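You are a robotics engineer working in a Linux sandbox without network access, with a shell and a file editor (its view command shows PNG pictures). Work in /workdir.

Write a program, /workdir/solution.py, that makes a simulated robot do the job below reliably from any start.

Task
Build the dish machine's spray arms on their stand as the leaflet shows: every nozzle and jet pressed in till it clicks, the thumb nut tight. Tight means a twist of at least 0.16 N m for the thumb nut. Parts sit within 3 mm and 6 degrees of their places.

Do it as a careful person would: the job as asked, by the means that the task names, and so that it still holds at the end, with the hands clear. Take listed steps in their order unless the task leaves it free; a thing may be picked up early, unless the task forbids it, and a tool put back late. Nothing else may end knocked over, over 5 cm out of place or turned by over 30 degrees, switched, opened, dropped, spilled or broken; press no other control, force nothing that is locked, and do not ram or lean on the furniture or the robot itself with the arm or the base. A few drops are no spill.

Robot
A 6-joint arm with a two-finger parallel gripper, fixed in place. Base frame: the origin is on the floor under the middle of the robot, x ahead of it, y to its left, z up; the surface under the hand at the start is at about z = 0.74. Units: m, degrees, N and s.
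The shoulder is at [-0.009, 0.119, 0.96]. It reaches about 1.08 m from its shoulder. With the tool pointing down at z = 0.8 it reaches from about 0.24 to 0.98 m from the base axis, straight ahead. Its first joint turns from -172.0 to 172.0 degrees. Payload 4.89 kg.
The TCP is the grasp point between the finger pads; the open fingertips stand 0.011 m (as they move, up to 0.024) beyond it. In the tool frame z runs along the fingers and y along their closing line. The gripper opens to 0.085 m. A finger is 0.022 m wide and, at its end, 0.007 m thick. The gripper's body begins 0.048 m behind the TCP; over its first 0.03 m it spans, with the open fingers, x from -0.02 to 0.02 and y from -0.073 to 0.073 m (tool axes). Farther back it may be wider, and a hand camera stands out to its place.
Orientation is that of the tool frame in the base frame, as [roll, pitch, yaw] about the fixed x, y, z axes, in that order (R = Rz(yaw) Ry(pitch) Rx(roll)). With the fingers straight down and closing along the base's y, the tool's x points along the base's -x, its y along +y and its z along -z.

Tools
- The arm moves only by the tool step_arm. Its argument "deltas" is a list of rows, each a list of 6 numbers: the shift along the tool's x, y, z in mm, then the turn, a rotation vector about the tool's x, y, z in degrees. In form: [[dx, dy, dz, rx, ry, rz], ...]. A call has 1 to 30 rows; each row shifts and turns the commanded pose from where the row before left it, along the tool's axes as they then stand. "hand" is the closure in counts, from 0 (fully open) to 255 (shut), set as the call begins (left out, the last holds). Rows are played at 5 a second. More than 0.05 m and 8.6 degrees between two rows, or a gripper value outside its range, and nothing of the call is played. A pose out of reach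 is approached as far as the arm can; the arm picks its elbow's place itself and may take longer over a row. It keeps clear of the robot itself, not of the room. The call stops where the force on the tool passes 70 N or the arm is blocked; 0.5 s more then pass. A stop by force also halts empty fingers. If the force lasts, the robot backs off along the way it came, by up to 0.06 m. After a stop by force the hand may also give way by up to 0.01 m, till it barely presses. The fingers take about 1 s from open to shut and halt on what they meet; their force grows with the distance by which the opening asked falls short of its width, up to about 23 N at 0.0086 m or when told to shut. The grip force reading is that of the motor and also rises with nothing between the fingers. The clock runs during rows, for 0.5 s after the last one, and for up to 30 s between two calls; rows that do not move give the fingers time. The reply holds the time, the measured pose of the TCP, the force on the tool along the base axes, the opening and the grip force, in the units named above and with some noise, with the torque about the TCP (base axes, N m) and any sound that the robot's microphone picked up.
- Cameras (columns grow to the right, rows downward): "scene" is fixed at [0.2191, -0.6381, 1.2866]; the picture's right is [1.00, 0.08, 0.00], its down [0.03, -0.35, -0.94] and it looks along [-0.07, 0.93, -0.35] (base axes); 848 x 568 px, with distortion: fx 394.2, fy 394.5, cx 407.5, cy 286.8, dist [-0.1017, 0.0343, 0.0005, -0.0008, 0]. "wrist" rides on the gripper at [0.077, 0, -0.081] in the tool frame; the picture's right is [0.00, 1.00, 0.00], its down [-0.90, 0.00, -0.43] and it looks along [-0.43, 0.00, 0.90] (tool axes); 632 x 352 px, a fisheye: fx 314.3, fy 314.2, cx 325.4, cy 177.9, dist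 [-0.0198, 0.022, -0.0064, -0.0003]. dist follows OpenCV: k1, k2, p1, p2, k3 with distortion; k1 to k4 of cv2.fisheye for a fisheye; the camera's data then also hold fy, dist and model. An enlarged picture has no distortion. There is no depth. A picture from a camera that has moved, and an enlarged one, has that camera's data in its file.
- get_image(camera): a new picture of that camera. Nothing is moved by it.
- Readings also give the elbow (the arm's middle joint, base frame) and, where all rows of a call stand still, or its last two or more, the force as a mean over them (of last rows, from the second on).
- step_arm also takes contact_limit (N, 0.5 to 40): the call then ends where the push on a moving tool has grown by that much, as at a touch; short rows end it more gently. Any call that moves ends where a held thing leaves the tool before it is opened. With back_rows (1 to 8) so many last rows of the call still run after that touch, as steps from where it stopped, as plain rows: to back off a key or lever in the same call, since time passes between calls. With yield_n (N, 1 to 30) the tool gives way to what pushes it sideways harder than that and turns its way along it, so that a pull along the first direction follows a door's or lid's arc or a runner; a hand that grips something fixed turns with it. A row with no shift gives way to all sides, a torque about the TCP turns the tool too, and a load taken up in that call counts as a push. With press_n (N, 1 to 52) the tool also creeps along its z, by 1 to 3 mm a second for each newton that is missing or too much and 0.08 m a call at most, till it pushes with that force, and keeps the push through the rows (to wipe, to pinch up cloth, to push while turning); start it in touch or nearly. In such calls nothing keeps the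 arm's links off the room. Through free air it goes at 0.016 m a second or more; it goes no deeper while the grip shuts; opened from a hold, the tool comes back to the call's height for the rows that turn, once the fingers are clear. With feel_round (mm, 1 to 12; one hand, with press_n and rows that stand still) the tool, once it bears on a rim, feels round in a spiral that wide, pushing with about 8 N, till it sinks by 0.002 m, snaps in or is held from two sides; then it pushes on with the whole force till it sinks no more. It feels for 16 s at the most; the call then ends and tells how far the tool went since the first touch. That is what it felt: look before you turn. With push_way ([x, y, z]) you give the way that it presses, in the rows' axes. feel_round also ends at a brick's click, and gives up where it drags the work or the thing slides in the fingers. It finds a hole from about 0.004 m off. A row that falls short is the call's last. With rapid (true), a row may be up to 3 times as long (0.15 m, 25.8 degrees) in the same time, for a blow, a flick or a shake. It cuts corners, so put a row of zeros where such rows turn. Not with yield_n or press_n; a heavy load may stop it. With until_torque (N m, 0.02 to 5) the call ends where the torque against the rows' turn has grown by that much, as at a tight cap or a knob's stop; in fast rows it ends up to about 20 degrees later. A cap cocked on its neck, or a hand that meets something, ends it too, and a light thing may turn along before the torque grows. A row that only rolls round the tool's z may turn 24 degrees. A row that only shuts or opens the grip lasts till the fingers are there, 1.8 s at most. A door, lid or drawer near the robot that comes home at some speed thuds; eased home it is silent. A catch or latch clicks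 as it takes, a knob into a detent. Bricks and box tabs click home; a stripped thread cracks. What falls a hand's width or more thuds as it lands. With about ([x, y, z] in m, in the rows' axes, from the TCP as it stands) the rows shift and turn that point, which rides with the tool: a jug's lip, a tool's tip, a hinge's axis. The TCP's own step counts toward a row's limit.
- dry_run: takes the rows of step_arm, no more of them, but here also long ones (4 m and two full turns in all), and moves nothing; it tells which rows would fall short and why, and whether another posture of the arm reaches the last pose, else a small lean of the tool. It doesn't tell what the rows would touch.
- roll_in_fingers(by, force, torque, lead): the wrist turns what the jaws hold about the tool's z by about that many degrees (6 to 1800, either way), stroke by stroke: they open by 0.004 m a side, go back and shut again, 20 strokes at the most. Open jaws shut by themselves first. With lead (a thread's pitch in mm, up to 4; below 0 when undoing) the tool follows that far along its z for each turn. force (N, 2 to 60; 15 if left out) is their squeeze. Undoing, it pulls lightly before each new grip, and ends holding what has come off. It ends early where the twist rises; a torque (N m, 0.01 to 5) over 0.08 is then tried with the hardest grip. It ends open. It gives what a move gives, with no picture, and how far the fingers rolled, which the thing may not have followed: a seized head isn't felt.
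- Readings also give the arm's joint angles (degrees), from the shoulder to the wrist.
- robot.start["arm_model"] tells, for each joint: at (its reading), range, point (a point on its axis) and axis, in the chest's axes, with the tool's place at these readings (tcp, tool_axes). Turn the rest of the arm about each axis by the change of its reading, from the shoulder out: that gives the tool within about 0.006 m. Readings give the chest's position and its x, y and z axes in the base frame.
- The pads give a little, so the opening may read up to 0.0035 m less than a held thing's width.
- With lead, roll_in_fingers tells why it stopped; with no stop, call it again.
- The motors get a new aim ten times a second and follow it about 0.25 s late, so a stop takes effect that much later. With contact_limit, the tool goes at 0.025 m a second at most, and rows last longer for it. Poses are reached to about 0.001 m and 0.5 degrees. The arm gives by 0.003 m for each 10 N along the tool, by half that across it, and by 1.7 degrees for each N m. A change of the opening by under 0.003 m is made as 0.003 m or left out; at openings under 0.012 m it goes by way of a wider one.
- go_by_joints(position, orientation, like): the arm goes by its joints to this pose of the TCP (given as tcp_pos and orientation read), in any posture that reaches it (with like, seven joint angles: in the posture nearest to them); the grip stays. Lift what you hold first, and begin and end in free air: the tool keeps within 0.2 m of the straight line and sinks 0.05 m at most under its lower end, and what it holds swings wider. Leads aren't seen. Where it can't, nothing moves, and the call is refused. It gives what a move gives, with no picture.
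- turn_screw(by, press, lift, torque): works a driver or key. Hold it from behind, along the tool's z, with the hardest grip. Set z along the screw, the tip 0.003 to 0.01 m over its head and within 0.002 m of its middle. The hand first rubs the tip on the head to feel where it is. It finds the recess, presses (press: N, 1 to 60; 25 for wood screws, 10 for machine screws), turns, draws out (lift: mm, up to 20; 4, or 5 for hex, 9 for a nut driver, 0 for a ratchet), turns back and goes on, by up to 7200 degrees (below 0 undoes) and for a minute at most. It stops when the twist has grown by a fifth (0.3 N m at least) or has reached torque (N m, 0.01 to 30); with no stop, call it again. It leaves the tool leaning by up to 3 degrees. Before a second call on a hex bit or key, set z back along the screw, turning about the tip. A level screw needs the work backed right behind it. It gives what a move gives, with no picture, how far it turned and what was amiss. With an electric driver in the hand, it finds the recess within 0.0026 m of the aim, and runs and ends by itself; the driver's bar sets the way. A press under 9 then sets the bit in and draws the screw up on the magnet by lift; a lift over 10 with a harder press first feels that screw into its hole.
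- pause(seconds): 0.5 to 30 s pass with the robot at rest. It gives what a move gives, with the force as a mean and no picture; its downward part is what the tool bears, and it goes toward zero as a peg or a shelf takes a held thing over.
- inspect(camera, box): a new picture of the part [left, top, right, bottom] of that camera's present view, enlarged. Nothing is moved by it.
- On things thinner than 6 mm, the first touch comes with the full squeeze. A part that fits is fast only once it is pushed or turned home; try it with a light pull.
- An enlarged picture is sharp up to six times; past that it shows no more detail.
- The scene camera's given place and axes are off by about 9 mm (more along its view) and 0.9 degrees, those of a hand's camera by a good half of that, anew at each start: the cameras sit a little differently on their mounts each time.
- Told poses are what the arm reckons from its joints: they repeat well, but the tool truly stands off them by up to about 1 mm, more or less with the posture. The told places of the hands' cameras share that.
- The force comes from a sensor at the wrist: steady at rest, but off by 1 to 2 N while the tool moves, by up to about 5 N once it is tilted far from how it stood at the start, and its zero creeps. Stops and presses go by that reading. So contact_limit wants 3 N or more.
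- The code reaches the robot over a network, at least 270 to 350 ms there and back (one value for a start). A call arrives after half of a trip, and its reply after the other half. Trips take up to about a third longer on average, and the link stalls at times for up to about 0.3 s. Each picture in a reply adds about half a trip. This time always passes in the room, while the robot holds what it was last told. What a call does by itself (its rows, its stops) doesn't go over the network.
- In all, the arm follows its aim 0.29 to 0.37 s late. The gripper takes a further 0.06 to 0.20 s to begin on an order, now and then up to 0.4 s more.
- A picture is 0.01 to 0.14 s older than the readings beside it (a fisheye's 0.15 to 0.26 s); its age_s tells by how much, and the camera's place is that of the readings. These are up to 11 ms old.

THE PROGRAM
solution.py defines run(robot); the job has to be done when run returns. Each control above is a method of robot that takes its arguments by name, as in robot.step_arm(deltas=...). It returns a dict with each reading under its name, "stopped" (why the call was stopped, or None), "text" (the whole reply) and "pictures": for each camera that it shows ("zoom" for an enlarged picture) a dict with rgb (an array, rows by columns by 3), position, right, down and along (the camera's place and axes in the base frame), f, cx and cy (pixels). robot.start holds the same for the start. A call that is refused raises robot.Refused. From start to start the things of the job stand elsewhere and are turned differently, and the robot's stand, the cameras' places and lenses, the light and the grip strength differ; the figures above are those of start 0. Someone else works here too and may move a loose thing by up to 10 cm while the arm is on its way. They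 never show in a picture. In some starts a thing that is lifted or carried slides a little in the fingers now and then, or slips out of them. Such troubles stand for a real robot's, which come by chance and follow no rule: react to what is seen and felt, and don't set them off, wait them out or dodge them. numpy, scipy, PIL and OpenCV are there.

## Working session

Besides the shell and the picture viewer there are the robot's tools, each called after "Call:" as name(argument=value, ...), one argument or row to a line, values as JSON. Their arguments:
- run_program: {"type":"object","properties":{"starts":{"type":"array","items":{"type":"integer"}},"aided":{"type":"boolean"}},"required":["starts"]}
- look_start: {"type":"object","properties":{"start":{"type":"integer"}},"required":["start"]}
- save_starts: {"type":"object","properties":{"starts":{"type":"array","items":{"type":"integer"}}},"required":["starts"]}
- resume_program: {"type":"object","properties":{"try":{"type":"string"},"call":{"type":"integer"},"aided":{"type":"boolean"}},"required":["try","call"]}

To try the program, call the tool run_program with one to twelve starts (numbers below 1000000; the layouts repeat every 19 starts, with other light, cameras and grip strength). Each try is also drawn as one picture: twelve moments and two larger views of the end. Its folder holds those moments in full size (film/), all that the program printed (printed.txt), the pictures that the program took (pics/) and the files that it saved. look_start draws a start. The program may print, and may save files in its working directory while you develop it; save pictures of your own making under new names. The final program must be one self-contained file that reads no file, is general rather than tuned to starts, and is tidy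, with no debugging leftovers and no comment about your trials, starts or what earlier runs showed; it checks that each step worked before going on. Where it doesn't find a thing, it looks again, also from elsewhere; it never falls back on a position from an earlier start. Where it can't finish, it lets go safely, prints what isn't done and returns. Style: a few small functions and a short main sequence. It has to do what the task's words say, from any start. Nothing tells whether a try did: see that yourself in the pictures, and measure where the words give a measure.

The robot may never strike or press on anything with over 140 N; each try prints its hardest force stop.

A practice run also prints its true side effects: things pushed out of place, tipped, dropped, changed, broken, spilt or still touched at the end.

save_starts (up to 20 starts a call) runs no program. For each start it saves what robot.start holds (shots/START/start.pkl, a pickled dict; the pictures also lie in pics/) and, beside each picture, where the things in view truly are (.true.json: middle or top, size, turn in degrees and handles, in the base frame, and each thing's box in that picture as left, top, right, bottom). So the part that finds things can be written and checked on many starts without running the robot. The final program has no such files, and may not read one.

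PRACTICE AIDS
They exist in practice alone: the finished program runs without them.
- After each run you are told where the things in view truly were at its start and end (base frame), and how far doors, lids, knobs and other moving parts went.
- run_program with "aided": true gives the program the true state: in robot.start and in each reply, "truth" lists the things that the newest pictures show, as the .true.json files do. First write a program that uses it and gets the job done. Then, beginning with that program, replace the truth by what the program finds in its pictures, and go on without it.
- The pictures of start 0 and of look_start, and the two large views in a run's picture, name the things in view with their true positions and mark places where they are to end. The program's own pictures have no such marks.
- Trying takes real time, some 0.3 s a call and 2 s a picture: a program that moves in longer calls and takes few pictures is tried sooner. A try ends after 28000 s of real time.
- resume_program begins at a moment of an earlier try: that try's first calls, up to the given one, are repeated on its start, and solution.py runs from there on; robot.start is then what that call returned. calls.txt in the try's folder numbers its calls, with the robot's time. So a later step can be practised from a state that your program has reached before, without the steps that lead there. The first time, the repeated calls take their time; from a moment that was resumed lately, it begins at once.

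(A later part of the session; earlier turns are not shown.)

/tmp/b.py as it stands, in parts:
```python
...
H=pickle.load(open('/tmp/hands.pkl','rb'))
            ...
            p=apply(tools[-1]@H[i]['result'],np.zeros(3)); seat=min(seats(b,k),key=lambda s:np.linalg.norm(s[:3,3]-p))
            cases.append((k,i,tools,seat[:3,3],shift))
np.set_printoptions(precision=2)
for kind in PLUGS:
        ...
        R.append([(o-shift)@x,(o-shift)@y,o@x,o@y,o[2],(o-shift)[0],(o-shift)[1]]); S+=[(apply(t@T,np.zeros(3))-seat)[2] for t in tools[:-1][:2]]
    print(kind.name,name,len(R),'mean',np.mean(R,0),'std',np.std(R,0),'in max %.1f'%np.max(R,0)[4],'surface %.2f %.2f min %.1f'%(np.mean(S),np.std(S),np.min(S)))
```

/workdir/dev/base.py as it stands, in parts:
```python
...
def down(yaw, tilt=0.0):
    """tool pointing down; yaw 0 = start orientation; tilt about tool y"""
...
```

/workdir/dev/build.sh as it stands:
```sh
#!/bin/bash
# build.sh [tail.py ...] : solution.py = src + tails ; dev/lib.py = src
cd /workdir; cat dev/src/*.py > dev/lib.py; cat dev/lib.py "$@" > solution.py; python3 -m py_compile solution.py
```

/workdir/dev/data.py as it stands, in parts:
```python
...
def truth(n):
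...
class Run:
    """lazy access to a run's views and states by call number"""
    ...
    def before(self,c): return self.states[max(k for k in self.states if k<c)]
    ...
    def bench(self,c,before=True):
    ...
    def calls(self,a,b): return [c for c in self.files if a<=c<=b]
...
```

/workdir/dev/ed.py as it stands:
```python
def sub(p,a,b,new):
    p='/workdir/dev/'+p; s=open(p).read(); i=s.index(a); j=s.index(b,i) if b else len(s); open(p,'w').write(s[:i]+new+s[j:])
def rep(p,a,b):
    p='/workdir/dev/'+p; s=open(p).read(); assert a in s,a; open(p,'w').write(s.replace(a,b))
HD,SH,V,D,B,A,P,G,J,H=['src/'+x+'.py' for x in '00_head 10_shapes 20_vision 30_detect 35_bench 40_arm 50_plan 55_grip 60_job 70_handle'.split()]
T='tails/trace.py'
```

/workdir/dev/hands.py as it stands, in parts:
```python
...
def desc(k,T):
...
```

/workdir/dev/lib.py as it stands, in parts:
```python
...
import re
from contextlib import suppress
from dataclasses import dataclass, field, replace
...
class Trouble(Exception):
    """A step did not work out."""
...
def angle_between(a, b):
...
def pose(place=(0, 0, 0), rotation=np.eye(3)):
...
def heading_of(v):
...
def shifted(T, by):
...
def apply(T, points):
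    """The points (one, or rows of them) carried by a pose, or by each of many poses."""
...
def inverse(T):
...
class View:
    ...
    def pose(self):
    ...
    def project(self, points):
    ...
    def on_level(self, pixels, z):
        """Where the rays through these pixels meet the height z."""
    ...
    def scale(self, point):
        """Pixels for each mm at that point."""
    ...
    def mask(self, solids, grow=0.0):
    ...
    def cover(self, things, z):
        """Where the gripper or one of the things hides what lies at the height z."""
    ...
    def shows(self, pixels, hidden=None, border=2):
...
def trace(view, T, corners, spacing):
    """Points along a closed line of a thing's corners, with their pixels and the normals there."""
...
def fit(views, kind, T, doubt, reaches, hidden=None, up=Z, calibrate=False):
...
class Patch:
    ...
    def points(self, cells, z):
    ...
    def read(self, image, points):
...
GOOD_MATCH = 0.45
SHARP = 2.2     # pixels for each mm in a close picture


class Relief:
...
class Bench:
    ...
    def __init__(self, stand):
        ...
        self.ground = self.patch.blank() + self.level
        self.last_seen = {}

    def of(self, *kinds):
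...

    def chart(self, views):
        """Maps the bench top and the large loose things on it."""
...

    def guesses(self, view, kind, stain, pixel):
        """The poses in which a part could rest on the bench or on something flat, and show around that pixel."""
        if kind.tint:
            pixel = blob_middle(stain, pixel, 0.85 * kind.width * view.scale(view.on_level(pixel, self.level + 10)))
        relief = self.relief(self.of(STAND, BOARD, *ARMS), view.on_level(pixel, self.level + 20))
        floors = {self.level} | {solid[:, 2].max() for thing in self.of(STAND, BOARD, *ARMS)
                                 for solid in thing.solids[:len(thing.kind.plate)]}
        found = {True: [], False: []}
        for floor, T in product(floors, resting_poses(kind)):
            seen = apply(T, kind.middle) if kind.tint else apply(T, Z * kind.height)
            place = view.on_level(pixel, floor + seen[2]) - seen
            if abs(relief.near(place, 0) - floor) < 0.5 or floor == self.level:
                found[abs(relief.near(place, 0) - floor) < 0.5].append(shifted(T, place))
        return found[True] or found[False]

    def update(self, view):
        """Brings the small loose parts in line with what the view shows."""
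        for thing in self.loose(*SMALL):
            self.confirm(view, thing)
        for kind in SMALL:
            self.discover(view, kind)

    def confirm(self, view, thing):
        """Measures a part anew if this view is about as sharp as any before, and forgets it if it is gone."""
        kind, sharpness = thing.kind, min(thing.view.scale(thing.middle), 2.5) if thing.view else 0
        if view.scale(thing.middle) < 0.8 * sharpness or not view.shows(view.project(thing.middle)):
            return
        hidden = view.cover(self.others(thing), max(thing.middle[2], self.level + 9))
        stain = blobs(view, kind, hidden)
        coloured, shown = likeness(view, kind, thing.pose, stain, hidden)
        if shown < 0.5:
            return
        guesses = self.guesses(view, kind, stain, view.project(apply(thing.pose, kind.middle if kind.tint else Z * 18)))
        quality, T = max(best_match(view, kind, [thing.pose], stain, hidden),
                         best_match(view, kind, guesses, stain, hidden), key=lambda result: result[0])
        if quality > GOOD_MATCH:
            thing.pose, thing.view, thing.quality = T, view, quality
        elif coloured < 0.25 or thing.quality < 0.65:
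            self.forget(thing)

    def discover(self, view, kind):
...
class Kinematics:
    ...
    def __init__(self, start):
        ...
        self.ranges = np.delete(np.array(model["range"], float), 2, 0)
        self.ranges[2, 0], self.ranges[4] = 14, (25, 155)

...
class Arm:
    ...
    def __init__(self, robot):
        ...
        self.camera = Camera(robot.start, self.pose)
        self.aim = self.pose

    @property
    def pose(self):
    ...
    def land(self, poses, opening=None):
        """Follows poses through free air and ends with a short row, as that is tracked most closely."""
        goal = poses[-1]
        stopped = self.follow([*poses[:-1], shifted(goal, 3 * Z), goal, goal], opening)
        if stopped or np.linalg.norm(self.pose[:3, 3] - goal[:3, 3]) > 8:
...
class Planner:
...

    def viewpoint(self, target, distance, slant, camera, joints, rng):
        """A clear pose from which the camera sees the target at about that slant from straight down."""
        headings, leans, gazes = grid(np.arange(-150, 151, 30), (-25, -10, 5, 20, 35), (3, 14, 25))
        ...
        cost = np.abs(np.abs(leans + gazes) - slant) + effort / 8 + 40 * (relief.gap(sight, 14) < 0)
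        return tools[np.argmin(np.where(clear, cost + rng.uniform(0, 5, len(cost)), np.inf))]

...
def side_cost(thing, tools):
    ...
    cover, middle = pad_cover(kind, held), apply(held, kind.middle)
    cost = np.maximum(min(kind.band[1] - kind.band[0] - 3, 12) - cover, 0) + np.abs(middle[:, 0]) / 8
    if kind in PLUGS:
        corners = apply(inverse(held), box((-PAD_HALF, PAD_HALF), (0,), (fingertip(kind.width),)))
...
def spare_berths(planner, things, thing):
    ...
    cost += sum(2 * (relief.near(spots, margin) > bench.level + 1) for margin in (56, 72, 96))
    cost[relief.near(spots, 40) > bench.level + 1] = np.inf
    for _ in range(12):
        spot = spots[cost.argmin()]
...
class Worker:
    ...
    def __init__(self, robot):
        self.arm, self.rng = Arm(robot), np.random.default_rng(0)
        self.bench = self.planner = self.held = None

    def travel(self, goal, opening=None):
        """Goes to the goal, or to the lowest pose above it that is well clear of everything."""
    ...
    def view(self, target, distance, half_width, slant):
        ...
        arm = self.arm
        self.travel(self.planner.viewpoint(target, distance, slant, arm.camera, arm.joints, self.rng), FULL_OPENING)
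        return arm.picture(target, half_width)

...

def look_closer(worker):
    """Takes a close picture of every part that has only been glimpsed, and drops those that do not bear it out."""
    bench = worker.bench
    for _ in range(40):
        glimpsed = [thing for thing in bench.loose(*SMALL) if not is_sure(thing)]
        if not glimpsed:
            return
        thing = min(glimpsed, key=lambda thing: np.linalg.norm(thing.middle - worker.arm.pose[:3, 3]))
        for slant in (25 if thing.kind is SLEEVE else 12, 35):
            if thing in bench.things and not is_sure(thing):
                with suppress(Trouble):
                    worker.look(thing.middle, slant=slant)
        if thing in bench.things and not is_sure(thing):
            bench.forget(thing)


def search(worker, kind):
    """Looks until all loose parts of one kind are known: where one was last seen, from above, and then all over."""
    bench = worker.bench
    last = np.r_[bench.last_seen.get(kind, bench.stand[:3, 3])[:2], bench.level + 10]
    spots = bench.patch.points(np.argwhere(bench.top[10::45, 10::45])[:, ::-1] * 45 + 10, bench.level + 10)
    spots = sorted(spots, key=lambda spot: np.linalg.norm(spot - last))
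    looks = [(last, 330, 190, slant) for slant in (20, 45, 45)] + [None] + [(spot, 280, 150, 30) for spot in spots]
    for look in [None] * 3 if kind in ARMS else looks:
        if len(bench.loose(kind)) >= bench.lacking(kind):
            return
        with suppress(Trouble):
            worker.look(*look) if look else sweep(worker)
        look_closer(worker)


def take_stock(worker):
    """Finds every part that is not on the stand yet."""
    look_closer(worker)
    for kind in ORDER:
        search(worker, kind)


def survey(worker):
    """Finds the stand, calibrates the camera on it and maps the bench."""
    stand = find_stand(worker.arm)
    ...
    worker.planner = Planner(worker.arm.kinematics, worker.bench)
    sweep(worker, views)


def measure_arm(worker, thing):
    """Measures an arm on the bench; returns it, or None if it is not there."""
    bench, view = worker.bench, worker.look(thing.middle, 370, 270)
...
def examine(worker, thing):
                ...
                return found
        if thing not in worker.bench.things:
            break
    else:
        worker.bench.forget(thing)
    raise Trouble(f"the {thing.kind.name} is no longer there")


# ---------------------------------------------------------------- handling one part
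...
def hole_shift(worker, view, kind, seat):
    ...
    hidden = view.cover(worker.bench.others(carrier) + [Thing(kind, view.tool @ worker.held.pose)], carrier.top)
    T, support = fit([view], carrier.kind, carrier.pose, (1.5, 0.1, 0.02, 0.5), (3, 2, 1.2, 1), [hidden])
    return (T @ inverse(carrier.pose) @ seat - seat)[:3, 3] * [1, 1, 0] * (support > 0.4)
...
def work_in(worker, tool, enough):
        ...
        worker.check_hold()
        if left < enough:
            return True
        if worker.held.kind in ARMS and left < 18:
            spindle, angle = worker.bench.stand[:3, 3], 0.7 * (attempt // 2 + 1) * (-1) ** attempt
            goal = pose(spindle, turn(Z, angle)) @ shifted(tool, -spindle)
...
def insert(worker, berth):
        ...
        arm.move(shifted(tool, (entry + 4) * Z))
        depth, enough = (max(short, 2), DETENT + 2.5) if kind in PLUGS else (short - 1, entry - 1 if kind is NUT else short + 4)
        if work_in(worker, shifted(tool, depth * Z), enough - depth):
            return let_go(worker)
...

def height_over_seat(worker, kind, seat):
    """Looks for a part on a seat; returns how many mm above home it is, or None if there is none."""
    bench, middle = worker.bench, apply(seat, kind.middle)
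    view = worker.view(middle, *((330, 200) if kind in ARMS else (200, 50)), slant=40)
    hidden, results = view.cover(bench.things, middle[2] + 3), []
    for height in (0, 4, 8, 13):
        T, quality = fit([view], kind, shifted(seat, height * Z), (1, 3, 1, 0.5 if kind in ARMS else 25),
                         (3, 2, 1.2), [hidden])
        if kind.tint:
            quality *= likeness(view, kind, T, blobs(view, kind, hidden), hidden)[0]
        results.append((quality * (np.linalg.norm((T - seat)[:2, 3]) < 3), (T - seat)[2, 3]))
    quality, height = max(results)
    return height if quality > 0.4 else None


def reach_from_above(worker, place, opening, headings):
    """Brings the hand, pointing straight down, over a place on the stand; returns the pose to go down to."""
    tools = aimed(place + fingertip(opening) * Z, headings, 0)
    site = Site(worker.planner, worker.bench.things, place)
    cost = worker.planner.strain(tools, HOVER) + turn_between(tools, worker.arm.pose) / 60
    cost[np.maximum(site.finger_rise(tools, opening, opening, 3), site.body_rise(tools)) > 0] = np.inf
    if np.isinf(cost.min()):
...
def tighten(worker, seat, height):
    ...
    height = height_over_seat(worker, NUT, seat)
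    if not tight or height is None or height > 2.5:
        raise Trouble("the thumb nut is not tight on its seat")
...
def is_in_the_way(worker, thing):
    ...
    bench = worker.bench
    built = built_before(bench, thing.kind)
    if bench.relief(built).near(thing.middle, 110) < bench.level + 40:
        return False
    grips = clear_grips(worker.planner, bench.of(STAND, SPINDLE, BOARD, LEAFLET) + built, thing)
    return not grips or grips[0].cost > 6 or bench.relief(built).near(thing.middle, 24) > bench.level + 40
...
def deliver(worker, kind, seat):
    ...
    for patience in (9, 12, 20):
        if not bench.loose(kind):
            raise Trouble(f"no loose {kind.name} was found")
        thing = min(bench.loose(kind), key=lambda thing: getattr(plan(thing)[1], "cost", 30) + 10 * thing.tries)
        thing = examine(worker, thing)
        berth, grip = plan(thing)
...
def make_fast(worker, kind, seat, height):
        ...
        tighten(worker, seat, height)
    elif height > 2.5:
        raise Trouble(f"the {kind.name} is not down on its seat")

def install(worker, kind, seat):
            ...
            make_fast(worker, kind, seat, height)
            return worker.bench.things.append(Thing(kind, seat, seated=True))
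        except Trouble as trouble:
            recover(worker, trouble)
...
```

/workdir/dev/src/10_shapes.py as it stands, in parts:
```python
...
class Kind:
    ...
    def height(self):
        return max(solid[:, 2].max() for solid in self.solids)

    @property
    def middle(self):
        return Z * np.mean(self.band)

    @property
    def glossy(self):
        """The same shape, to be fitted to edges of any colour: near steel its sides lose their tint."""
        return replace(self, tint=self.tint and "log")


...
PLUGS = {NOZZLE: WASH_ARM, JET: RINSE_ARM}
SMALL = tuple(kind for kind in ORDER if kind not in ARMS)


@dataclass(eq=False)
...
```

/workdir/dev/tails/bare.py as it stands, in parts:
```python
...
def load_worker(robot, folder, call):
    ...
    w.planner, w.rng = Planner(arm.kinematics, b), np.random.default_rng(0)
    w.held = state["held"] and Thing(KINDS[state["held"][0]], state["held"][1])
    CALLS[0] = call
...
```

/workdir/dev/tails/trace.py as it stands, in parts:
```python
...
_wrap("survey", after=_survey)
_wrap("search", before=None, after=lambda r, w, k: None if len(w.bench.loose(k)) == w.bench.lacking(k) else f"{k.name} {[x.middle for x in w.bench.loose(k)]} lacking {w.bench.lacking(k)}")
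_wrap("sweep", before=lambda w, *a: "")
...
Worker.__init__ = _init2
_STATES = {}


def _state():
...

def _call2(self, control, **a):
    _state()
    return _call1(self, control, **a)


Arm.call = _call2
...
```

```bash
cd /workdir/dev && python3 - <<'E'
from ed import *
# ---- bench
rep(B,"        self.last_seen = {}\n","        self.last_seen, self.phantoms = {}, []\n")
sub(B,"    def guesses(",None,'''    def guesses(self, view, kind, stain, pixel):
        """The poses in which a part could rest and show around that pixel, by the height of what it would rest on."""
        if kind.tint:
            pixel = blob_middle(stain, pixel, 0.85 * kind.width * view.scale(view.on_level(pixel, self.level + 10)))
        flat = self.of(STAND, BOARD, *ARMS)
        relief = self.relief(flat, view.on_level(pixel, self.level + 40))
        floors = {solid[:, 2].max() for thing in flat for solid in thing.solids[:len(thing.kind.plate)]}
        found, on_bench = {}, []
        for floor, T in product(floors | {self.level}, resting_poses(kind)):
            seen = apply(T, kind.middle) if kind.tint else apply(T, Z * kind.height)
            place = view.on_level(pixel, floor + seen[2]) - seen
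            on_bench += [shifted(T, place)] * (floor == self.level)
            if abs(relief.near(place, 0) - floor) < 0.5:
                found.setdefault(floor, []).append(shifted(T, place))
        return found or {self.level: on_bench}

    def match(self, view, kind, stain, pixel, others, taken=False):
        """The part that best explains the stain around a pixel; its quality is 0 if too little of it is in view."""
        found = []
        for floor, guesses in self.guesses(view, kind, stain, pixel).items():
            hidden = view.cover(others, max(floor + 9, self.level + 18)) | taken
            quality, T = best_match(view, kind, guesses, stain, hidden)
            found.append(Thing(kind, T, view=view, quality=quality * (likeness(view, kind, T, stain, hidden)[1] > 0.45)))
        return max(found, key=lambda thing: thing.quality)

    def update(self, view):
        """Brings the small loose parts in line with what the view shows."""
        for thing in self.loose(*SMALL):
            self.confirm(view, thing)
        for kind in SMALL:
            if kind not in DRAB or not any(thing.seated or thing.is_sure for thing in self.of(kind)):
                self.discover(view, kind)

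    def confirm(self, view, thing):
        """Measures a part anew if this view is about as sharp as any before, and forgets it if it is gone."""
        kind, sharpness = thing.kind, min(thing.view.scale(thing.middle), 2.5) if thing.view else 0
        if view.scale(thing.middle) < 0.8 * sharpness or not view.shows(view.project(thing.middle)):
            return
        hidden = view.cover(self.others(thing), max(thing.middle[2], self.level + 9))
        stain = blobs(view, kind, hidden)
        coloured, shown = likeness(view, kind, thing.pose, stain, hidden)
        if shown < 0.5:
            return
        pixel = view.project(apply(thing.pose, kind.middle if kind.tint else Z * kind.height))
        fresh = self.match(view, kind, stain, pixel, self.others(thing))
        quality, T = max(best_match(view, kind, [thing.pose], stain, hidden), (fresh.quality, fresh.pose),
                         key=lambda result: result[0])
        if quality > GOOD_MATCH:
            thing.pose, thing.view, thing.quality = T, view, quality
        elif coloured < 0.25 or thing.quality < 0.65:
            self.forget(thing)

    def discover(self, view, kind):
        """Adds the parts of one kind that the view shows and that are not known."""
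        alike = self.of(STAND, SPINDLE, *ORDER) if kind in DRAB else self.of(kind)
        taken = view.hand | view.mask([solid for thing in alike + self.of(LEAFLET) for solid in thing.solids],
                                      2 * view.scale(view.on_level(view.size / 2, self.level)))
        stain = blobs(view, kind, taken)
        spots = thick_spots(view, kind, stain, self.level) if kind.tint else dark_holes(view, stain, self.level)
        for pixel in spots:
            place = view.on_level(pixel, self.level + 10)
            if not self.patch.read(self.top, place) or self.patch.read(self.ground, place) > self.level + 100:
                continue
            found = self.match(view, kind, stain, pixel, self.things, taken & (kind is SLEEVE))
            known = self.of(kind) + [thing for thing in self.phantoms if thing.kind is kind and found.quality < 0.75]
            if found.quality > GOOD_MATCH and all(np.linalg.norm(found.middle - thing.middle) > 0.8 * kind.width
                                                  for thing in known):
                self.things.append(found)


''')
rep(B,"SHARP = 2.2     # pixels for each mm in a close picture\n","")
rep(SH,"SMALL = tuple(kind for kind in ORDER if kind not in ARMS)\n","SMALL = tuple(kind for kind in ORDER if kind not in ARMS)\nDRAB = (SLEEVE, NUT)    # shadows and sockets can pass for these at a glance\n")
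rep(SH,'''        return max(solid[:, 2].max() for solid in self.solids)


FULL''','''        return max(solid[:, 2].max() for solid in self.solids)

    @property
    def is_sure(self):
        """Whether it is known from more than a glimpse."""
        if self.view is None or self.kind in ARMS:
            return True
        return self.view.scale(self.middle) > 2.2 and (self.quality > 0.6 or self.kind not in DRAB)


FULL''')
rep(A,"self.ranges[2, 0], self.ranges[4] = 14, (25, 155)","self.ranges[0], self.ranges[2, 0], self.ranges[4] = (-104, 118), 14, (25, 155)")
E
./build.sh; cat t_survey.py; grep -h "examine -> \(spacer\|thumb\)" ../runs/02[56]_*/trace.txt | awk '{print $4,$NF}' | sort | tr '\n' ' '
```

```text
import sys; sys.path.insert(0,'/workdir/dev')
from data import *
from cmp import compare
import time
def dataset(n):
    folder=glob.glob(f'/workdir/runs/02[34]_start{n}')[0]
    vs,th=run_pics(folder)
    sweep_at=int(re.search(r'\[(\d+)\] sweep',open(folder+'/printed.txt').read()).group(1))
    calls=sorted(vs)
    cal=[vs[c] for c in calls if c<=sweep_at][-6:]
    rest=[vs[c] for c in calls if c>sweep_at]
    high=[v for v in rest if abs(v.tool[2,3]-1140)<3]
    close=[v for v in rest if v not in high]
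    return th,cal,high,close
def replay(n,log=False):
    th,cal,high,close=dataset(n)
    b=Bench(th[0]); b.things[1:]=[Thing(SPINDLE,th[0].pose)]
    b.chart(cal+high)
    for v in cal+high: 
        b.update(v)
    far=compare(n,b.things)
    for v in close: b.update(v)
    return b,far,compare(n,b.things)
if __name__=='__main__':
    from multiprocessing import Pool
    def one(n):
        t=time.process_time(); b,far,near=replay(n)
        return f'{n} far:{far.split("|")[0]}\n   near:{near} cpu {time.process_time()-t:.0f}'
    with Pool(2) as p:
        for s in p.imap(one,[int(a) for a in sys.argv[1:]] or range(19,38)): print(s,flush=True)
spacer q0.65 spacer q0.73 spacer q0.77 spacer q0.81 spacer q0.82 spacer q0.84 spacer q0.84 spacer q0.85 spacer q0.85 spacer q0.86 spacer q0.90 spacer q0.94 thumb q0.76 thumb q0.79 thumb q0.82 thumb q0.83 thumb q0.83 thumb q0.85 thumb q0.85 thumb q0.85 thumb q0.90 thumb q0.90 thumb q0.91 thumb q0.91 thumb q0.92 thumb q0.93 thumb q0.93 thumb q0.94 thumb q0.96 thumb q0.96 thumb q0.96 
```

```bash
cd /workdir/dev && cat > t_drab.py <<'E'
from data import *
import re
from multiprocessing import Pool
def one(name):
    r=Run(name); L=open(r.folder+'/trace.txt').read(); out=[]
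    true={k:[np.array(m.split(),float) for m in re.findall(r'(?:examine -> '+k.name+r'|lay_down ->) \[([^\]]*)\]',L)] for k in DRAB}
    for k in DRAB: true[k]+=[np.array(t['centre'])*1000 for t in truth(int(name.split('start')[1])%19) if t['name']==k.name]
    for c in r.calls(34,700):
        if r.before(c)['held']: continue
        v=r.view(c); b=r.bench(c)
        if not 1.9<v.scale(v.on_level(v.size/2,750))<4.6: continue
        for k in DRAB:
            if any(t.seated for t in b.of(k)): continue
            b=r.bench(c); b.things=[t for t in b.things if t.kind is not k]; b.discover(v,k)
            for t in b.of(k):
                out.append((k.name,name[-2:],c,min(np.linalg.norm(t.middle-p) for p in true[k])<10,t.quality,v.scale(t.middle),t.middle.round(),t.lies))
    return out
if __name__=='__main__':
    with Pool(2) as p: R=sum(p.map(one,[f.split('/')[-1] for f in sorted(glob.glob('/workdir/runs/'+sys.argv[1]))]),[])
    pickle.dump(R,open('/tmp/drab.pkl','wb'))
    for k in DRAB:
        for lab in (True,False):
            q=np.array([x[4] for x in R if x[0]==k.name and x[3]==lab and x[5]>2.2]); print(k.name,lab,len(q),np.histogram(q,[.45,.5,.55,.6,.65,.7,.75,.8,.9,1.01])[0])
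    print([(x[0][:2],x[1],x[2],round(x[4],2)) for x in R if not x[3] and x[4]>0.6 and x[5]>2.2])
E
time python3 t_drab.py '026_*' 2>&1 | tail -8 | cut -c1-1500
```

```text
    with Pool(2) as p: R=sum(p.map(one,[f.split('/')[-1] for f in sorted(glob.glob('/workdir/runs/'+sys.argv[1]))]),[])
                             ~~~~~^^^^^^^^^^^^^^^^^^^^^^^^^^^^^^^^^^^^^^^^^^^^^^^^^^^^^^^^^^^^^^^^^^^^^^^^^^^^^^^^^
    return self._map_async(func, iterable, mapstar, chunksize).get()
           ~~~~~~~~~~~~~~~~~~~~~~~~~~~~~~~~~~~~~~~~~~~~~~~~~~~~~~~^^
    raise self._value
TypeError: can't multiply sequence by non-int of type 'numpy.bool'
real	0m1.235s
user	0m1.481s
sys	0m0.255s
```

```bash
cd /workdir/dev && python3 - <<'E'
from ed import *
rep(B,"            on_bench += [shifted(T, place)] * (floor == self.level)\n","            if floor == self.level:\n                on_bench.append(shifted(T, place))\n")
E
./build.sh; time python3 t_drab.py '026_*' 2>&1 | tail -8 | cut -c1-1500
```

```text
spacer sleeve True 62 [ 2  2  1  2  3  6 12 20 14]
spacer sleeve False 44 [15 10 14  3  2  0  0  0  0]
thumb nut True 50 [ 1  2  1  2  5  9  8  9 13]
thumb nut False 0 [0 0 0 0 0 0 0 0 0]
[('sp', '42', 354, np.float64(0.64)), ('sp', '44', 377, np.float64(0.7)), ('sp', '47', 395, np.float64(0.61)), ('sp', '47', 519, np.float64(0.61)), ('sp', '47', 521, np.float64(0.66))]
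real	1m38.638s
user	2m46.656s
sys	0m1.687s
```

```bash
cd /workdir/dev && python3 - <<'E'
from ed import *
rep(SH,'''        """Whether it is known from more than a glimpse."""
        if self.view is None or self.kind in ARMS:
            return True
        return self.view.scale(self.middle) > 2.2 and (self.quality > 0.6 or self.kind not in DRAB)
''','''        """Whether it is known from more than a glimpse from afar."""
        return self.view is None or self.kind in ARMS or self.view.scale(self.middle) > 2.2
''')
rep(B,"if kind not in DRAB or not any(thing.seated or thing.is_sure for thing in self.of(kind)):","if kind not in DRAB or not any(thing.is_sure for thing in self.of(kind)):")
# ---- viewpoints
rep(P,'''    def viewpoint(self, target, distance, slant, camera, joints, rng):
        """A clear pose from which the camera sees the target at about that slant from straight down."""''',
'''    def viewpoint(self, target, distance, slant, camera, joints, eyes):
        """A clear pose that shows the target at about that slant, and not as from the camera's recent places."""''')
rep(P,"        return tools[np.argmin(np.where(clear, cost + rng.uniform(0, 5, len(cost)), np.inf))]",
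"""        cost += sum(10 * np.exp(-(angle_between(rays, target - eye) / 22) ** 2) for eye in eyes)
        return tools[np.argmin(np.where(clear, cost, np.inf))]""")
rep(J,"        self.bench = self.planner = self.held = None\n","        self.bench = self.planner = self.held = None\n        self.eyes = deque(maxlen=4)\n")
rep(HD,"from contextlib","from collections import deque\nfrom contextlib")
rep(J,'''        self.travel(self.planner.viewpoint(target, distance, slant, arm.camera, arm.joints, self.rng), FULL_OPENING)
''','''        tool = self.planner.viewpoint(target, distance, slant, arm.camera, arm.joints, self.eyes)
        self.eyes.append(apply(tool, arm.camera.on_tool[:3, 3]))
        self.travel(tool, FULL_OPENING)
''')
sub(J,"def is_sure(","def survey(",'''def look_closer(worker):
    """Takes a close picture of every part that has only been glimpsed, and drops those that do not bear it out."""
    bench = worker.bench
    for _ in range(40):
        glimpsed = [thing for thing in bench.loose(*SMALL) if not thing.is_sure]
        if not glimpsed:
            break
        thing = min(glimpsed, key=lambda thing: np.linalg.norm(thing.middle - worker.arm.pose[:3, 3]))
        for slant in (25 if thing.kind is SLEEVE else 12, 35):
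            if thing in bench.things and not thing.is_sure:
                with suppress(Trouble):
                    worker.look(thing.middle, slant=slant)
        if thing in bench.things and not thing.is_sure:
            bench.things.remove(thing)
    for kind in DRAB:
        for thing in sorted(bench.loose(kind), key=lambda thing: thing.quality)[:-1]:
            bench.things.remove(thing)


def search(worker, kind, thorough):
    """Looks for missing parts of one kind: where one was last seen, from above and, if thorough, all over."""
    bench = worker.bench
    last = np.r_[bench.last_seen.get(kind, bench.stand[:3, 3])[:2], bench.level + 10]
    spots = bench.patch.points(np.argwhere(bench.top[10::45, 10::45])[:, ::-1] * 45 + 10, bench.level + 10)
    spots = sorted(spots, key=lambda spot: np.linalg.norm(spot - last)) if thorough else []
    looks = [(last, 330, 190, slant) for slant in (15, 40, 40, 40)] + [None] + [(spot, 280, 150, 30) for spot in spots]
    for look in [None] * 3 if kind in ARMS else looks:
        if len(bench.loose(kind)) >= bench.lacking(kind):
            break
        with suppress(Trouble):
            worker.look(*look) if look else sweep(worker)
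        look_closer(worker)
    bench.last_seen.pop(kind, None)


def take_stock(worker):
    """Looks for the parts that have gone missing since the last time."""
    look_closer(worker)
    for kind in list(worker.bench.last_seen):
        search(worker, kind, thorough=False)


''')
rep(J,'''    """Finds the stand, calibrates the camera on it and maps the bench."""''','''    """Finds the stand, calibrates the camera on it, maps the bench and finds the parts."""''')
rep(J,"    sweep(worker, views)\n","    sweep(worker, views)\n    look_closer(worker)\n    for kind in ORDER:\n        search(worker, kind, thorough=True)\n")
rep(J,'''        if thing not in worker.bench.things:
            break
    else:
        worker.bench.forget(thing)
''','''        if thing not in worker.bench.things:
            break
    else:
        worker.bench.forget(thing)
    if thing.kind in DRAB:
        worker.bench.phantoms.append(thing)
''')
# ---- grips
rep(G,"    cost = np.maximum(min(kind.band[1] - kind.band[0] - 3, 12) - cover, 0) + np.abs(middle[:, 0]) / 8\n",
"    cost = np.maximum(min(kind.band[1] - kind.band[0] - 3, 12) - cover, 0) + 2 * np.maximum(6 - cover, 0)\n    cost += np.abs(middle[:, 0]) / 8\n")
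rep(G,"    cost[relief.near(spots, 40) > bench.level + 1] = np.inf\n","    cost += np.maximum(-50 - heading_of(spots), 0) / 3\n    cost[relief.near(spots, 40) > bench.level + 1] = np.inf\n")
# ---- arm
rep(A,'''            self.aim = self.pose
            raise Trouble(f"the arm did not get there ({stopped})")
''','''            reached = np.argmin([np.linalg.norm(T - self.pose) for T in poses])
            self.aim = self.pose
            if not stopped:
                self.follow(self.line(self.aim, [start, *poses][max(reached - 1, 0)]))
            raise Trouble(f"the arm did not get there ({stopped or 'it fell short'})")
''')
rep(A,"        goal = poses[-1]\n        stopped","        start, goal = self.aim, poses[-1]\n        stopped")
# ---- handling
rep(H,'''        if left < enough:
            return True
''','''        if left < enough:
            return True
        enough = min(enough, left - 1.2)
''')
rep(H,"        depth, enough = (max(short, 2), DETENT + 2.5) if kind in PLUGS else (short - 1, entry - 1 if kind is NUT else short + 4)\n",
"""        depth = max(short, 2) if kind in PLUGS else short - 1
        enough = entry - 1.8 if kind in PLUGS else entry - 3.5 if kind is NUT else short + 4
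""")
sub(H,"def height_over_seat","def reach_from_above",'''def height_over_seat(worker, kind, seat):
    """Looks for a part on a seat; returns how many mm above home it is, or None if there is none."""
    bench, middle = worker.bench, apply(seat, kind.middle)
    doubt = (0.7, 3, 4, 25) if kind in PLUGS else (0.3, 3, 0.5, 0.5) if kind in ARMS else (0.5, 3, 1, 25)
    for _ in range(2):
        view = worker.view(middle, *((330, 200) if kind in ARMS else (200, 50)), slant=40)
        hidden, results = view.cover([thing for thing in bench.things if thing.kind is not kind or thing.seated],
                                     middle[2] + 3), []
        for height in (0, 4, 8, 12):
            T, quality = fit([view], kind, shifted(seat, height * Z), doubt, (3, 2, 1.2), [hidden])
            if kind.tint:
                quality *= likeness(view, kind, T, blobs(view, kind, hidden), hidden)[0]
            results.append((quality * (np.linalg.norm((T - seat)[:2, 3]) < 3), (T - seat)[2, 3]))
        quality, height = max(results)
        if quality > 0.4:
            return height
    bench.update(view)
    return None


''')
rep(H,"    elif height > 2.5:\n","    elif height > 4:\n")
rep(H,"    if not tight or height is None or height > 2.5:","    if not tight or height is None or height > 3.5:")
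rep(H,"    built = built_before(bench, thing.kind)\n","    built = built_before(bench, thing.kind)\n    if thing.middle[2] > bench.level + 45:\n        return True\n")
rep(H,'''        if not bench.loose(kind):
            raise Trouble''','''        if not bench.loose(kind):
            search(worker, kind, thorough=True)
        if not bench.loose(kind):
            raise Trouble''')
rep(H,"            return worker.bench.things.append(Thing(kind, seat, seated=True))\n","            return worker.bench.add_seated(Thing(kind, seat, seated=True))\n")
rep(B,"    def chart(",'''    def add_seated(self, thing):
        """Notes a finished part, in place of anything loose that it has been taken for."""
        mistaken = self.nearest(thing.kind, thing.middle, 15)
        self.things = self.others(mistaken) + [thing]

    def chart(''')
# ---- debug tails
rep(T,'_wrap("search", before=None, after=lambda r, w, k: None','_wrap("search", before=None, after=lambda r, w, k, **o: None')
rep(T,"def _call2(self, control, **a):\n    _state()\n","def _call2(self, control, **a):\n    if CALLS[0] > CAP[0]:\n        raise RuntimeError('call cap')\n    _state()\n")
rep(T,"_STATES = {}\n","_STATES = {}\nCAP = [1500]\n")
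rep('tails/bare.py',"    w.held =","    w.eyes = deque(maxlen=4)\n    w.held =")
E
./build.sh; cat > /tmp/c.py <<'E'
src=open('/tmp/b.py').read().split('np.set_printoptions')[0].replace("cases.append((k,i,tools,seat[:3,3],shift))","cases.append((k,i,tools,seat,b))")
exec(src)
np.set_printoptions(precision=2)
pre=[]
for k,i,tools,seat,b in cases:
    T=fit_in_hand(view_of(H[i]),Thing(k,fit_in_hand(view_of(H[i-1]),Thing(k,H[i-1]['prior']))[0]))[0]; pre.append(T)
for kind in PLUGS:
  for name,dz,d in (('now',0,(1.5,0.1,0.02,0.5)),('up1',1,(1.5,0.1,0.02,0.5)),('free',0.5,(1.5,1,0.02,0.5)),('none',0,(.001,.001,.001,.001))):
    R=[];S=[]
    for (k,i,tools,seat,b),T in zip(cases,pre):
        if k is not kind: continue
        v=view_of(H[i]); carrier=b.of(PLUGS[k])[0]
        hidden=v.cover(b.others(carrier)+[Thing(k,v.tool@T)],carrier.top)
        C,s=fit([v],carrier.kind,shifted(carrier.pose,dz*Z),d,(3,2,1.2,1),[hidden]); hole=(C@inverse(carrier.pose)@seat)[:3,3]
        y=tools[-1][:3,1]; x=np.cross(y,Z); x*=np.sign(x@tools[-1][:3,2])
        o=apply(tools[-1]@T,np.zeros(3))-hole
        R.append([o@x,o@y,hole[2]-seat[2,3],s,lean_of(tools[-1]),o[2]+hole[2]-seat[2,3],len(tools)]); S+=[(apply(t@T,np.zeros(3))-seat[:3,3])[2] for t in tools[:-1][:2]]
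    R=np.array(R); print(kind.name,name,len(R),'mean',R.mean(0)[:4],'std',R.std(0)[:4],'by lean',[R[(R[:,4]>a)&(R[:,4]<a+10),0].mean().round(2) for a in (40,54,64) if ((R[:,4]>a)&(R[:,4]<a+10)).any()],'in max %.1f'%R[:,5].max(),'surface %.2f %.2f min %.1f'%(np.mean(S),np.std(S),np.min(S)))
E
time python3 -c "import sys; sys.path.insert(0,'.'); exec(open('/tmp/c.py').read())"
```

```text
wash nozzle now 70 mean [-0.82  0.04  0.03  0.88] std [1.2  0.45 0.02 0.16] by lean [np.float64(-1.1), np.float64(-0.6), np.float64(-0.74)] in max 7.2 surface 9.68 0.44 min 8.5
wash nozzle up1 70 mean [-0.47 -0.    1.01  0.89] std [1.16 0.54 0.02 0.15] by lean [np.float64(-1.02), np.float64(-0.22), np.float64(-0.32)] in max 7.2 surface 9.68 0.44 min 8.5
wash nozzle free 70 mean [-0.4   0.03  1.24  0.89] std [1.05 0.46 0.68 0.14] by lean [np.float64(-0.97), np.float64(-0.15), np.float64(-0.25)] in max 7.2 surface 9.68 0.44 min 8.5
wash nozzle none 70 mean [-0.99  0.12 -0.    0.54] std [1.1  0.67 0.   0.24] by lean [np.float64(-1.46), np.float64(-0.76), np.float64(-0.96)] in max 7.2 surface 9.68 0.44 min 8.5
rinse jet now 30 mean [-0.18  0.02  0.02  0.88] std [0.51 0.65 0.01 0.18] by lean [np.float64(-0.25), np.float64(-0.17)] in max 5.0 surface 8.16 0.56 min 7.0
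rinse jet up1 30 mean [0.22 0.01 1.01 0.88] std [0.56 0.64 0.01 0.18] by lean [np.float64(-0.06), np.float64(0.23)] in max 5.0 surface 8.16 0.56 min 7.0
rinse jet free 30 mean [0.3  0.02 1.19 0.88] std [0.58 0.63 0.53 0.18] by lean [np.float64(-0.02), np.float64(0.31)] in max 5.0 surface 8.16 0.56 min 7.0
rinse jet none 30 mean [-0.21 -0.09  0.    0.57] std [0.56 0.54 0.   0.23] by lean [np.float64(0.32), np.float64(-0.23)] in max 5.0 surface 8.16 0.56 min 7.0
real	0m37.640s
user	0m36.573s
sys	0m0.928s
```

```bash
cd /workdir/dev && python3 - <<'E'
from ed import *
rep(H,"carrier.pose, (1.5, 0.1, 0.02, 0.5), (3, 2, 1.2, 1)","carrier.pose, (1.5, 1, 0.02, 0.5), (3, 2, 1.2, 1)")
E
./build.sh; cat > /tmp/d.py <<'E'
src=open('/tmp/c.py').read().split('for kind in PLUGS')[0]
exec(src)
rows=[]
for (k,i,tools,seat,b),T in zip(cases,pre):
    v=view_of(H[i]); carrier=b.of(PLUGS[k])[0]
    hidden=v.cover(b.others(carrier)+[Thing(k,v.tool@T)],carrier.top)
    C,s=fit([v],carrier.kind,carrier.pose,(1.5,1,0.02,0.5),(3,2,1.2,1),[hidden]); hole=(C@inverse(carrier.pose)@seat)[:3,3]
    y=tools[-1][:3,1]; x=np.cross(y,Z); x*=np.sign(x@tools[-1][:3,2]); o=apply(tools[-1]@T,np.zeros(3))-hole
    rows.append((abs(o@x+0.2),H[i]['run'][-2:],H[i]['call'],k.name[-3:],'o %.1f %.1f'%(o@x,o@y),'s %.2f'%s,'z %.1f'%(o[2]+hole[2]-seat[2,3]),len(tools),desc(k,H[i-1]['prior'])[[0,2,3]],(desc(k,T)-desc(k,H[i-1]['prior']))[[0,2,3]],(desc(k,H[i]['result'])-desc(k,H[i-1]['prior']))[[0,2,3]]))
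np.set_printoptions(precision=1)
for r in sorted(rows,key=lambda r:-r[0])[:12]: print(*r[1:])
E
time python3 -c "import sys; sys.path.insert(0,'.'); exec(open('/tmp/d.py').read())"
```

```text
45 244 zle o -6.6 -0.6 s 1.00 z 7.2 1 [  1.3  21.5 -44.9] [ 1.8 -3.  -2.4] [-2.4  2.6  5.6]
41 274 zle o -2.6 0.4 s 0.94 z 5.8 1 [-3.  20.7 60.2] [ 0.2 -0.5 -0.2] [-1.6  3.6 -5.4]
39 231 zle o 1.7 -0.0 s 0.52 z 4.8 1 [-4.4 20.8 60.4] [ 0.3  0.4 -0.2] [ 1.1 -1.1 -0.7]
40 128 zle o -1.9 0.4 s 0.97 z 3.8 1 [-0.7 21.6 45. ] [ 0.7 -0.4 -0.1] [ 1.3 -0.1 -2.5]
45 472 jet o 1.5 0.2 s 0.96 z 1.0 1 [-5.7 22.3 67.6] [ 0.4  0.4 -0.1] [ 1.3 -1.  -0.9]
t0 172 zle o 1.3 -0.3 s 0.64 z 2.2 2 [-4.4 22.1 60.1] [ 0.6 -0.8 -0.1] [ 1.9 -2.4 -1.2]
39 546 jet o 1.2 -0.1 s 0.83 z 1.5 1 [-5.1 22.  67.1] [ 0.4  1.  -0.1] [ 0.6  0.1 -0.1]
t0 520 jet o -1.5 -0.9 s 0.00 z 3.3 1 [  3.7  20.4 -67.7] [-0.2  0.8 -0. ] [-0.6  1.4  1.1]
45 143 zle o -1.5 0.3 s 0.99 z 4.2 1 [-0.6 21.1 45. ] [ 1.1  0.  -0.1] [ 0.6  1.7 -3.3]
48 198 zle o -1.4 -1.1 s 0.76 z 3.1 7 [-2.6 21.2 60. ] [-0.2 -0.1 -0.2] [ 0.9 -0.7 -1.2]
39 172 zle o 1.0 0.3 s 0.69 z 5.4 1 [-4.4 20.6 59.8] [ 0.7  0.3 -0.1] [ 1.4 -1.1 -0.8]
44 361 zle o 1.0 0.2 s 0.97 z 5.0 1 [-4.4 21.4 59.8] [ 1.   0.4 -0.1] [ 1.4 -1.3 -0.8]
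real	0m20.946s
user	0m19.437s
sys	0m0.665s
```

```bash
cd /workdir && ls && wc -l dev/src/*.py && cat dev/build.sh && cat dev/tails/log.py dev/tails/trace.py
```

```text
__pycache__
dev
pics
runs
shots
solution.py
start0
v
  111 dev/src/00_head.py
  197 dev/src/10_shapes.py
  228 dev/src/20_vision.py
  160 dev/src/30_detect.py
  173 dev/src/35_bench.py
  148 dev/src/40_arm.py
   95 dev/src/50_plan.py
  199 dev/src/55_grip.py
  210 dev/src/60_job.py
  376 dev/src/70_handle.py
 1897 total
#!/bin/bash
# build.sh [tail.py ...] : solution.py = src + tails ; dev/lib.py = src
cd /workdir; cat dev/src/*.py > dev/lib.py; cat dev/lib.py "$@" > solution.py; python3 -m py_compile solution.py


import pickle, time, re
_LOG = open("trace.txt", "w")
say = print


def print(*a):
    say(*a, file=_LOG, flush=True)


np.set_printoptions(precision=1, suppress=True, linewidth=200)
_call = Arm.call
CALLS = [0]
VERBOSE = [False]


def _logged(self, control, **a):
    before = self.aim
    r = _call(self, control, **a)
    CALLS[0] += 1
    rd = self.reading
    if VERBOSE[0] or (r and 'as much as was asked' not in r):
        opts = {k: v for k, v in a.items() if k != "deltas"}
        print(f"  [{CALLS[0]}] {control} n{len(a.get('deltas', []))} {opts} pos {self.pose[:3, 3]} F {np.array(rd['wrist_force'])} T {np.round(rd['torque'], 2).tolist()} w {self.opening:.1f} stop {r}")
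    extra = [l for l in rd["text"].split("\n") if not re.match(r"(clock|tcp_pos|orientation|wrist_force|torque|gripper_|joint angles|elbow|chest)", l)]
    if extra and (VERBOSE[0] or any("heard" in l and "snap" not in l for l in extra)):
        print("     text:", " | ".join(extra)[:400])
    return r


Arm.call = _logged
_picture = Arm.picture


def _pic(self, *a):
    v = _picture(self, *a)
    CALLS[0] += 1
    v.name = CALLS[0]
    return v


Arm.picture = _pic


def show(name, view, things):
    s = 1
    im = view.rgb[..., ::-1].copy()
    for t in things:
        if t.kind.tint:
            for u, v in outline(view, t.kind, t.pose, 6)[1]:
                cv2.circle(im, (int(u * 16), int(v * 16)), 14, (0, 255, 0), -1, cv2.LINE_AA, 4)
        for m in t.kind.marks:
            for u, v in trace(view, t.pose, m, 6)[1]:
                if abs(u) < 2000 and abs(v) < 2000:
                    cv2.circle(im, (int(u * 16), int(v * 16)), 14, (255, 0, 255), -1, cv2.LINE_AA, 4)
    cv2.imwrite(f"o_{CALLS[0]:03d}_{name}.png", im)


def rv(T):
    return Rotation.from_matrix(T[:3, :3]).as_rotvec(degrees=True)


def _wrap(name, before=None, after=None):
    f = globals()[name]

    def g(*a, **k):
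        if before:
            print(f"[{CALLS[0]}] {name}", before(*a, **k))
        r = f(*a, **k)
        if after:
            s = after(r, *a, **k)
            if s is not None:
                print(f"[{CALLS[0]}] {name} ->", s)
        return r
    globals()[name] = g


def _th(t):
    return f"{t.kind.name} {t.middle} tilt {angle_between(t.axis, Z):.0f} q{t.quality:.2f}"


def _tool(T):
    return f"lean {lean_of(T):.0f}{'T' if T[2, 0] > 0 else 'U'}"


def _held(w):
    h = w.held
    return f"mid {h.middle} slant {np.degrees(np.arctan2(h.axis[0], -h.axis[2])):.1f} skew {np.degrees(h.axis[1]):.1f} q{h.quality:.2f} w{w.arm.opening:.1f}"


def _dump(w, name):
    b = w.bench
    pickle.dump((w.arm.camera.error, w.arm.camera.gain, b.top + b.bare, b.ground, [(x.kind.name, x.pose) for x in b.things]), open(name, "wb"))


def _inhand(r, w):
    show("hand", r, [Thing(w.held.kind, r.tool @ w.held.pose)])
    return _held(w)


def _again(r, w, t):
    return _th(t)


def _survey(r, w):
    _dump(w, "bench.pkl")
    e = w.arm.camera.error
    return f"stand {w.bench.stand[:3, 3]} cam {e[:3, 3]} {rv(e)} counts {[len(w.bench.of(k)) for k in (BOARD, LEAFLET, *ORDER)]} cpu {time.process_time():.0f}"


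_wrap("survey", after=_survey)
_wrap("search", before=None, after=lambda r, w, k, **o: None if len(w.bench.loose(k)) == w.bench.lacking(k) else f"{k.name} {[x.middle for x in w.bench.loose(k)]} lacking {w.bench.lacking(k)}")
_wrap("sweep", before=lambda w, *a: "")
_wrap("examine", after=lambda r, w, t: _th(r))
_wrap("set_aside", before=lambda w, t: (_dump(w, f"b{CALLS[0]}.pkl"), t.kind.name)[1])
_wrap("take", before=lambda w, t, g: f"{_tool(g.tool)} cost {g.cost:.1f} room {g.opening - t.kind.width:.0f}{' ROUGH' if g.rough else ''} cover {pad_cover(t.kind, (inverse(g.tool) @ t.pose)[None])[0]}")
_wrap("measure_again", after=_again)
_wrap("measure_in_hand", before=None, after=_inhand)
_wrap("hole_shift", after=lambda r, *a: r)
_wrap("sink", after=lambda r, arm, goal, e: f"left {r:.1f} at {arm.pose[:2, 3]} track {(arm.pose - goal)[:2, 3]}")
_wrap("work_in", after=lambda r, w, tool, e: f"{r} {_tool(tool)} off {w.arm.pose[:3, 3] - tool[:3, 3]} enough {e:.1f} F {np.array(w.arm.reading['wrist_force'])}")
_wrap("height_over_seat", after=lambda r, w, k, s: f"{k.name} {r if r is None else round(r, 1)}")
_wrap("press_home", after=lambda r, w, *a: f"{w.arm.heard}")
_wrap("install", after=lambda r, w, k, s: f"DONE {k.name} t {w.arm.reading['clock']:.0f} cpu {time.process_time():.0f}")
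_push = Arm.push


def _pushed(self, force, poses=None, **o):
    p = self.pose
    _push(self, force, poses, **o)
    extra = [l for l in self.reading["text"].split("\n") if not re.match(r"(clock|tcp_pos|orientation|wrist_force|torque|gripper_|joint|elbow|chest|mean force)", l)]
    print(f"[{CALLS[0]}]   push {force} {o} moved {self.pose[:3, 3] - p[:3, 3]} z {self.pose[2, 3]:.1f} F {np.array(self.reading['wrist_force'])} {' '.join(extra)[:200]}")


Arm.push = _pushed


_pic0 = Arm.picture
_W = []
_init = Worker.__init__


def _init2(self, robot):
    _init(self, robot)
    _W.append(self)


Worker.__init__ = _init2
_STATES = {}
CAP = [1500]


def _state():
    w = _W[-1] if _W else None
    if w and w.bench:
        _STATES[CALLS[0]] = dict(things=[(x.kind.name, x.pose, x.seated) for x in w.bench.things], aim=w.arm.aim, opening=w.arm.opening,
                                 held=w.held and (w.held.kind.name, w.held.pose))
        pickle.dump(_STATES, open("states.pkl", "wb"))


_call1 = Arm.call


def _call2(self, control, **a):
    if CALLS[0] > CAP[0]:
        raise RuntimeError('call cap')
    _state()
    return _call1(self, control, **a)


Arm.call = _call2
_wrap("lay_down", after=lambda r, w, b: f"{w.bench.things[-1].middle}")


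_run = run


def run(robot):
    import traceback
    try:
        _run(robot)
    except Exception:
        print(traceback.format_exc())
        say(traceback.format_exc()[-600:])
    lines = open("trace.txt").read().split("\n")
    say("done", sum("DONE" in l for l in lines), "troubles", sum(l.startswith("Trying") for l in lines), "|", lines[-2][:150])
```

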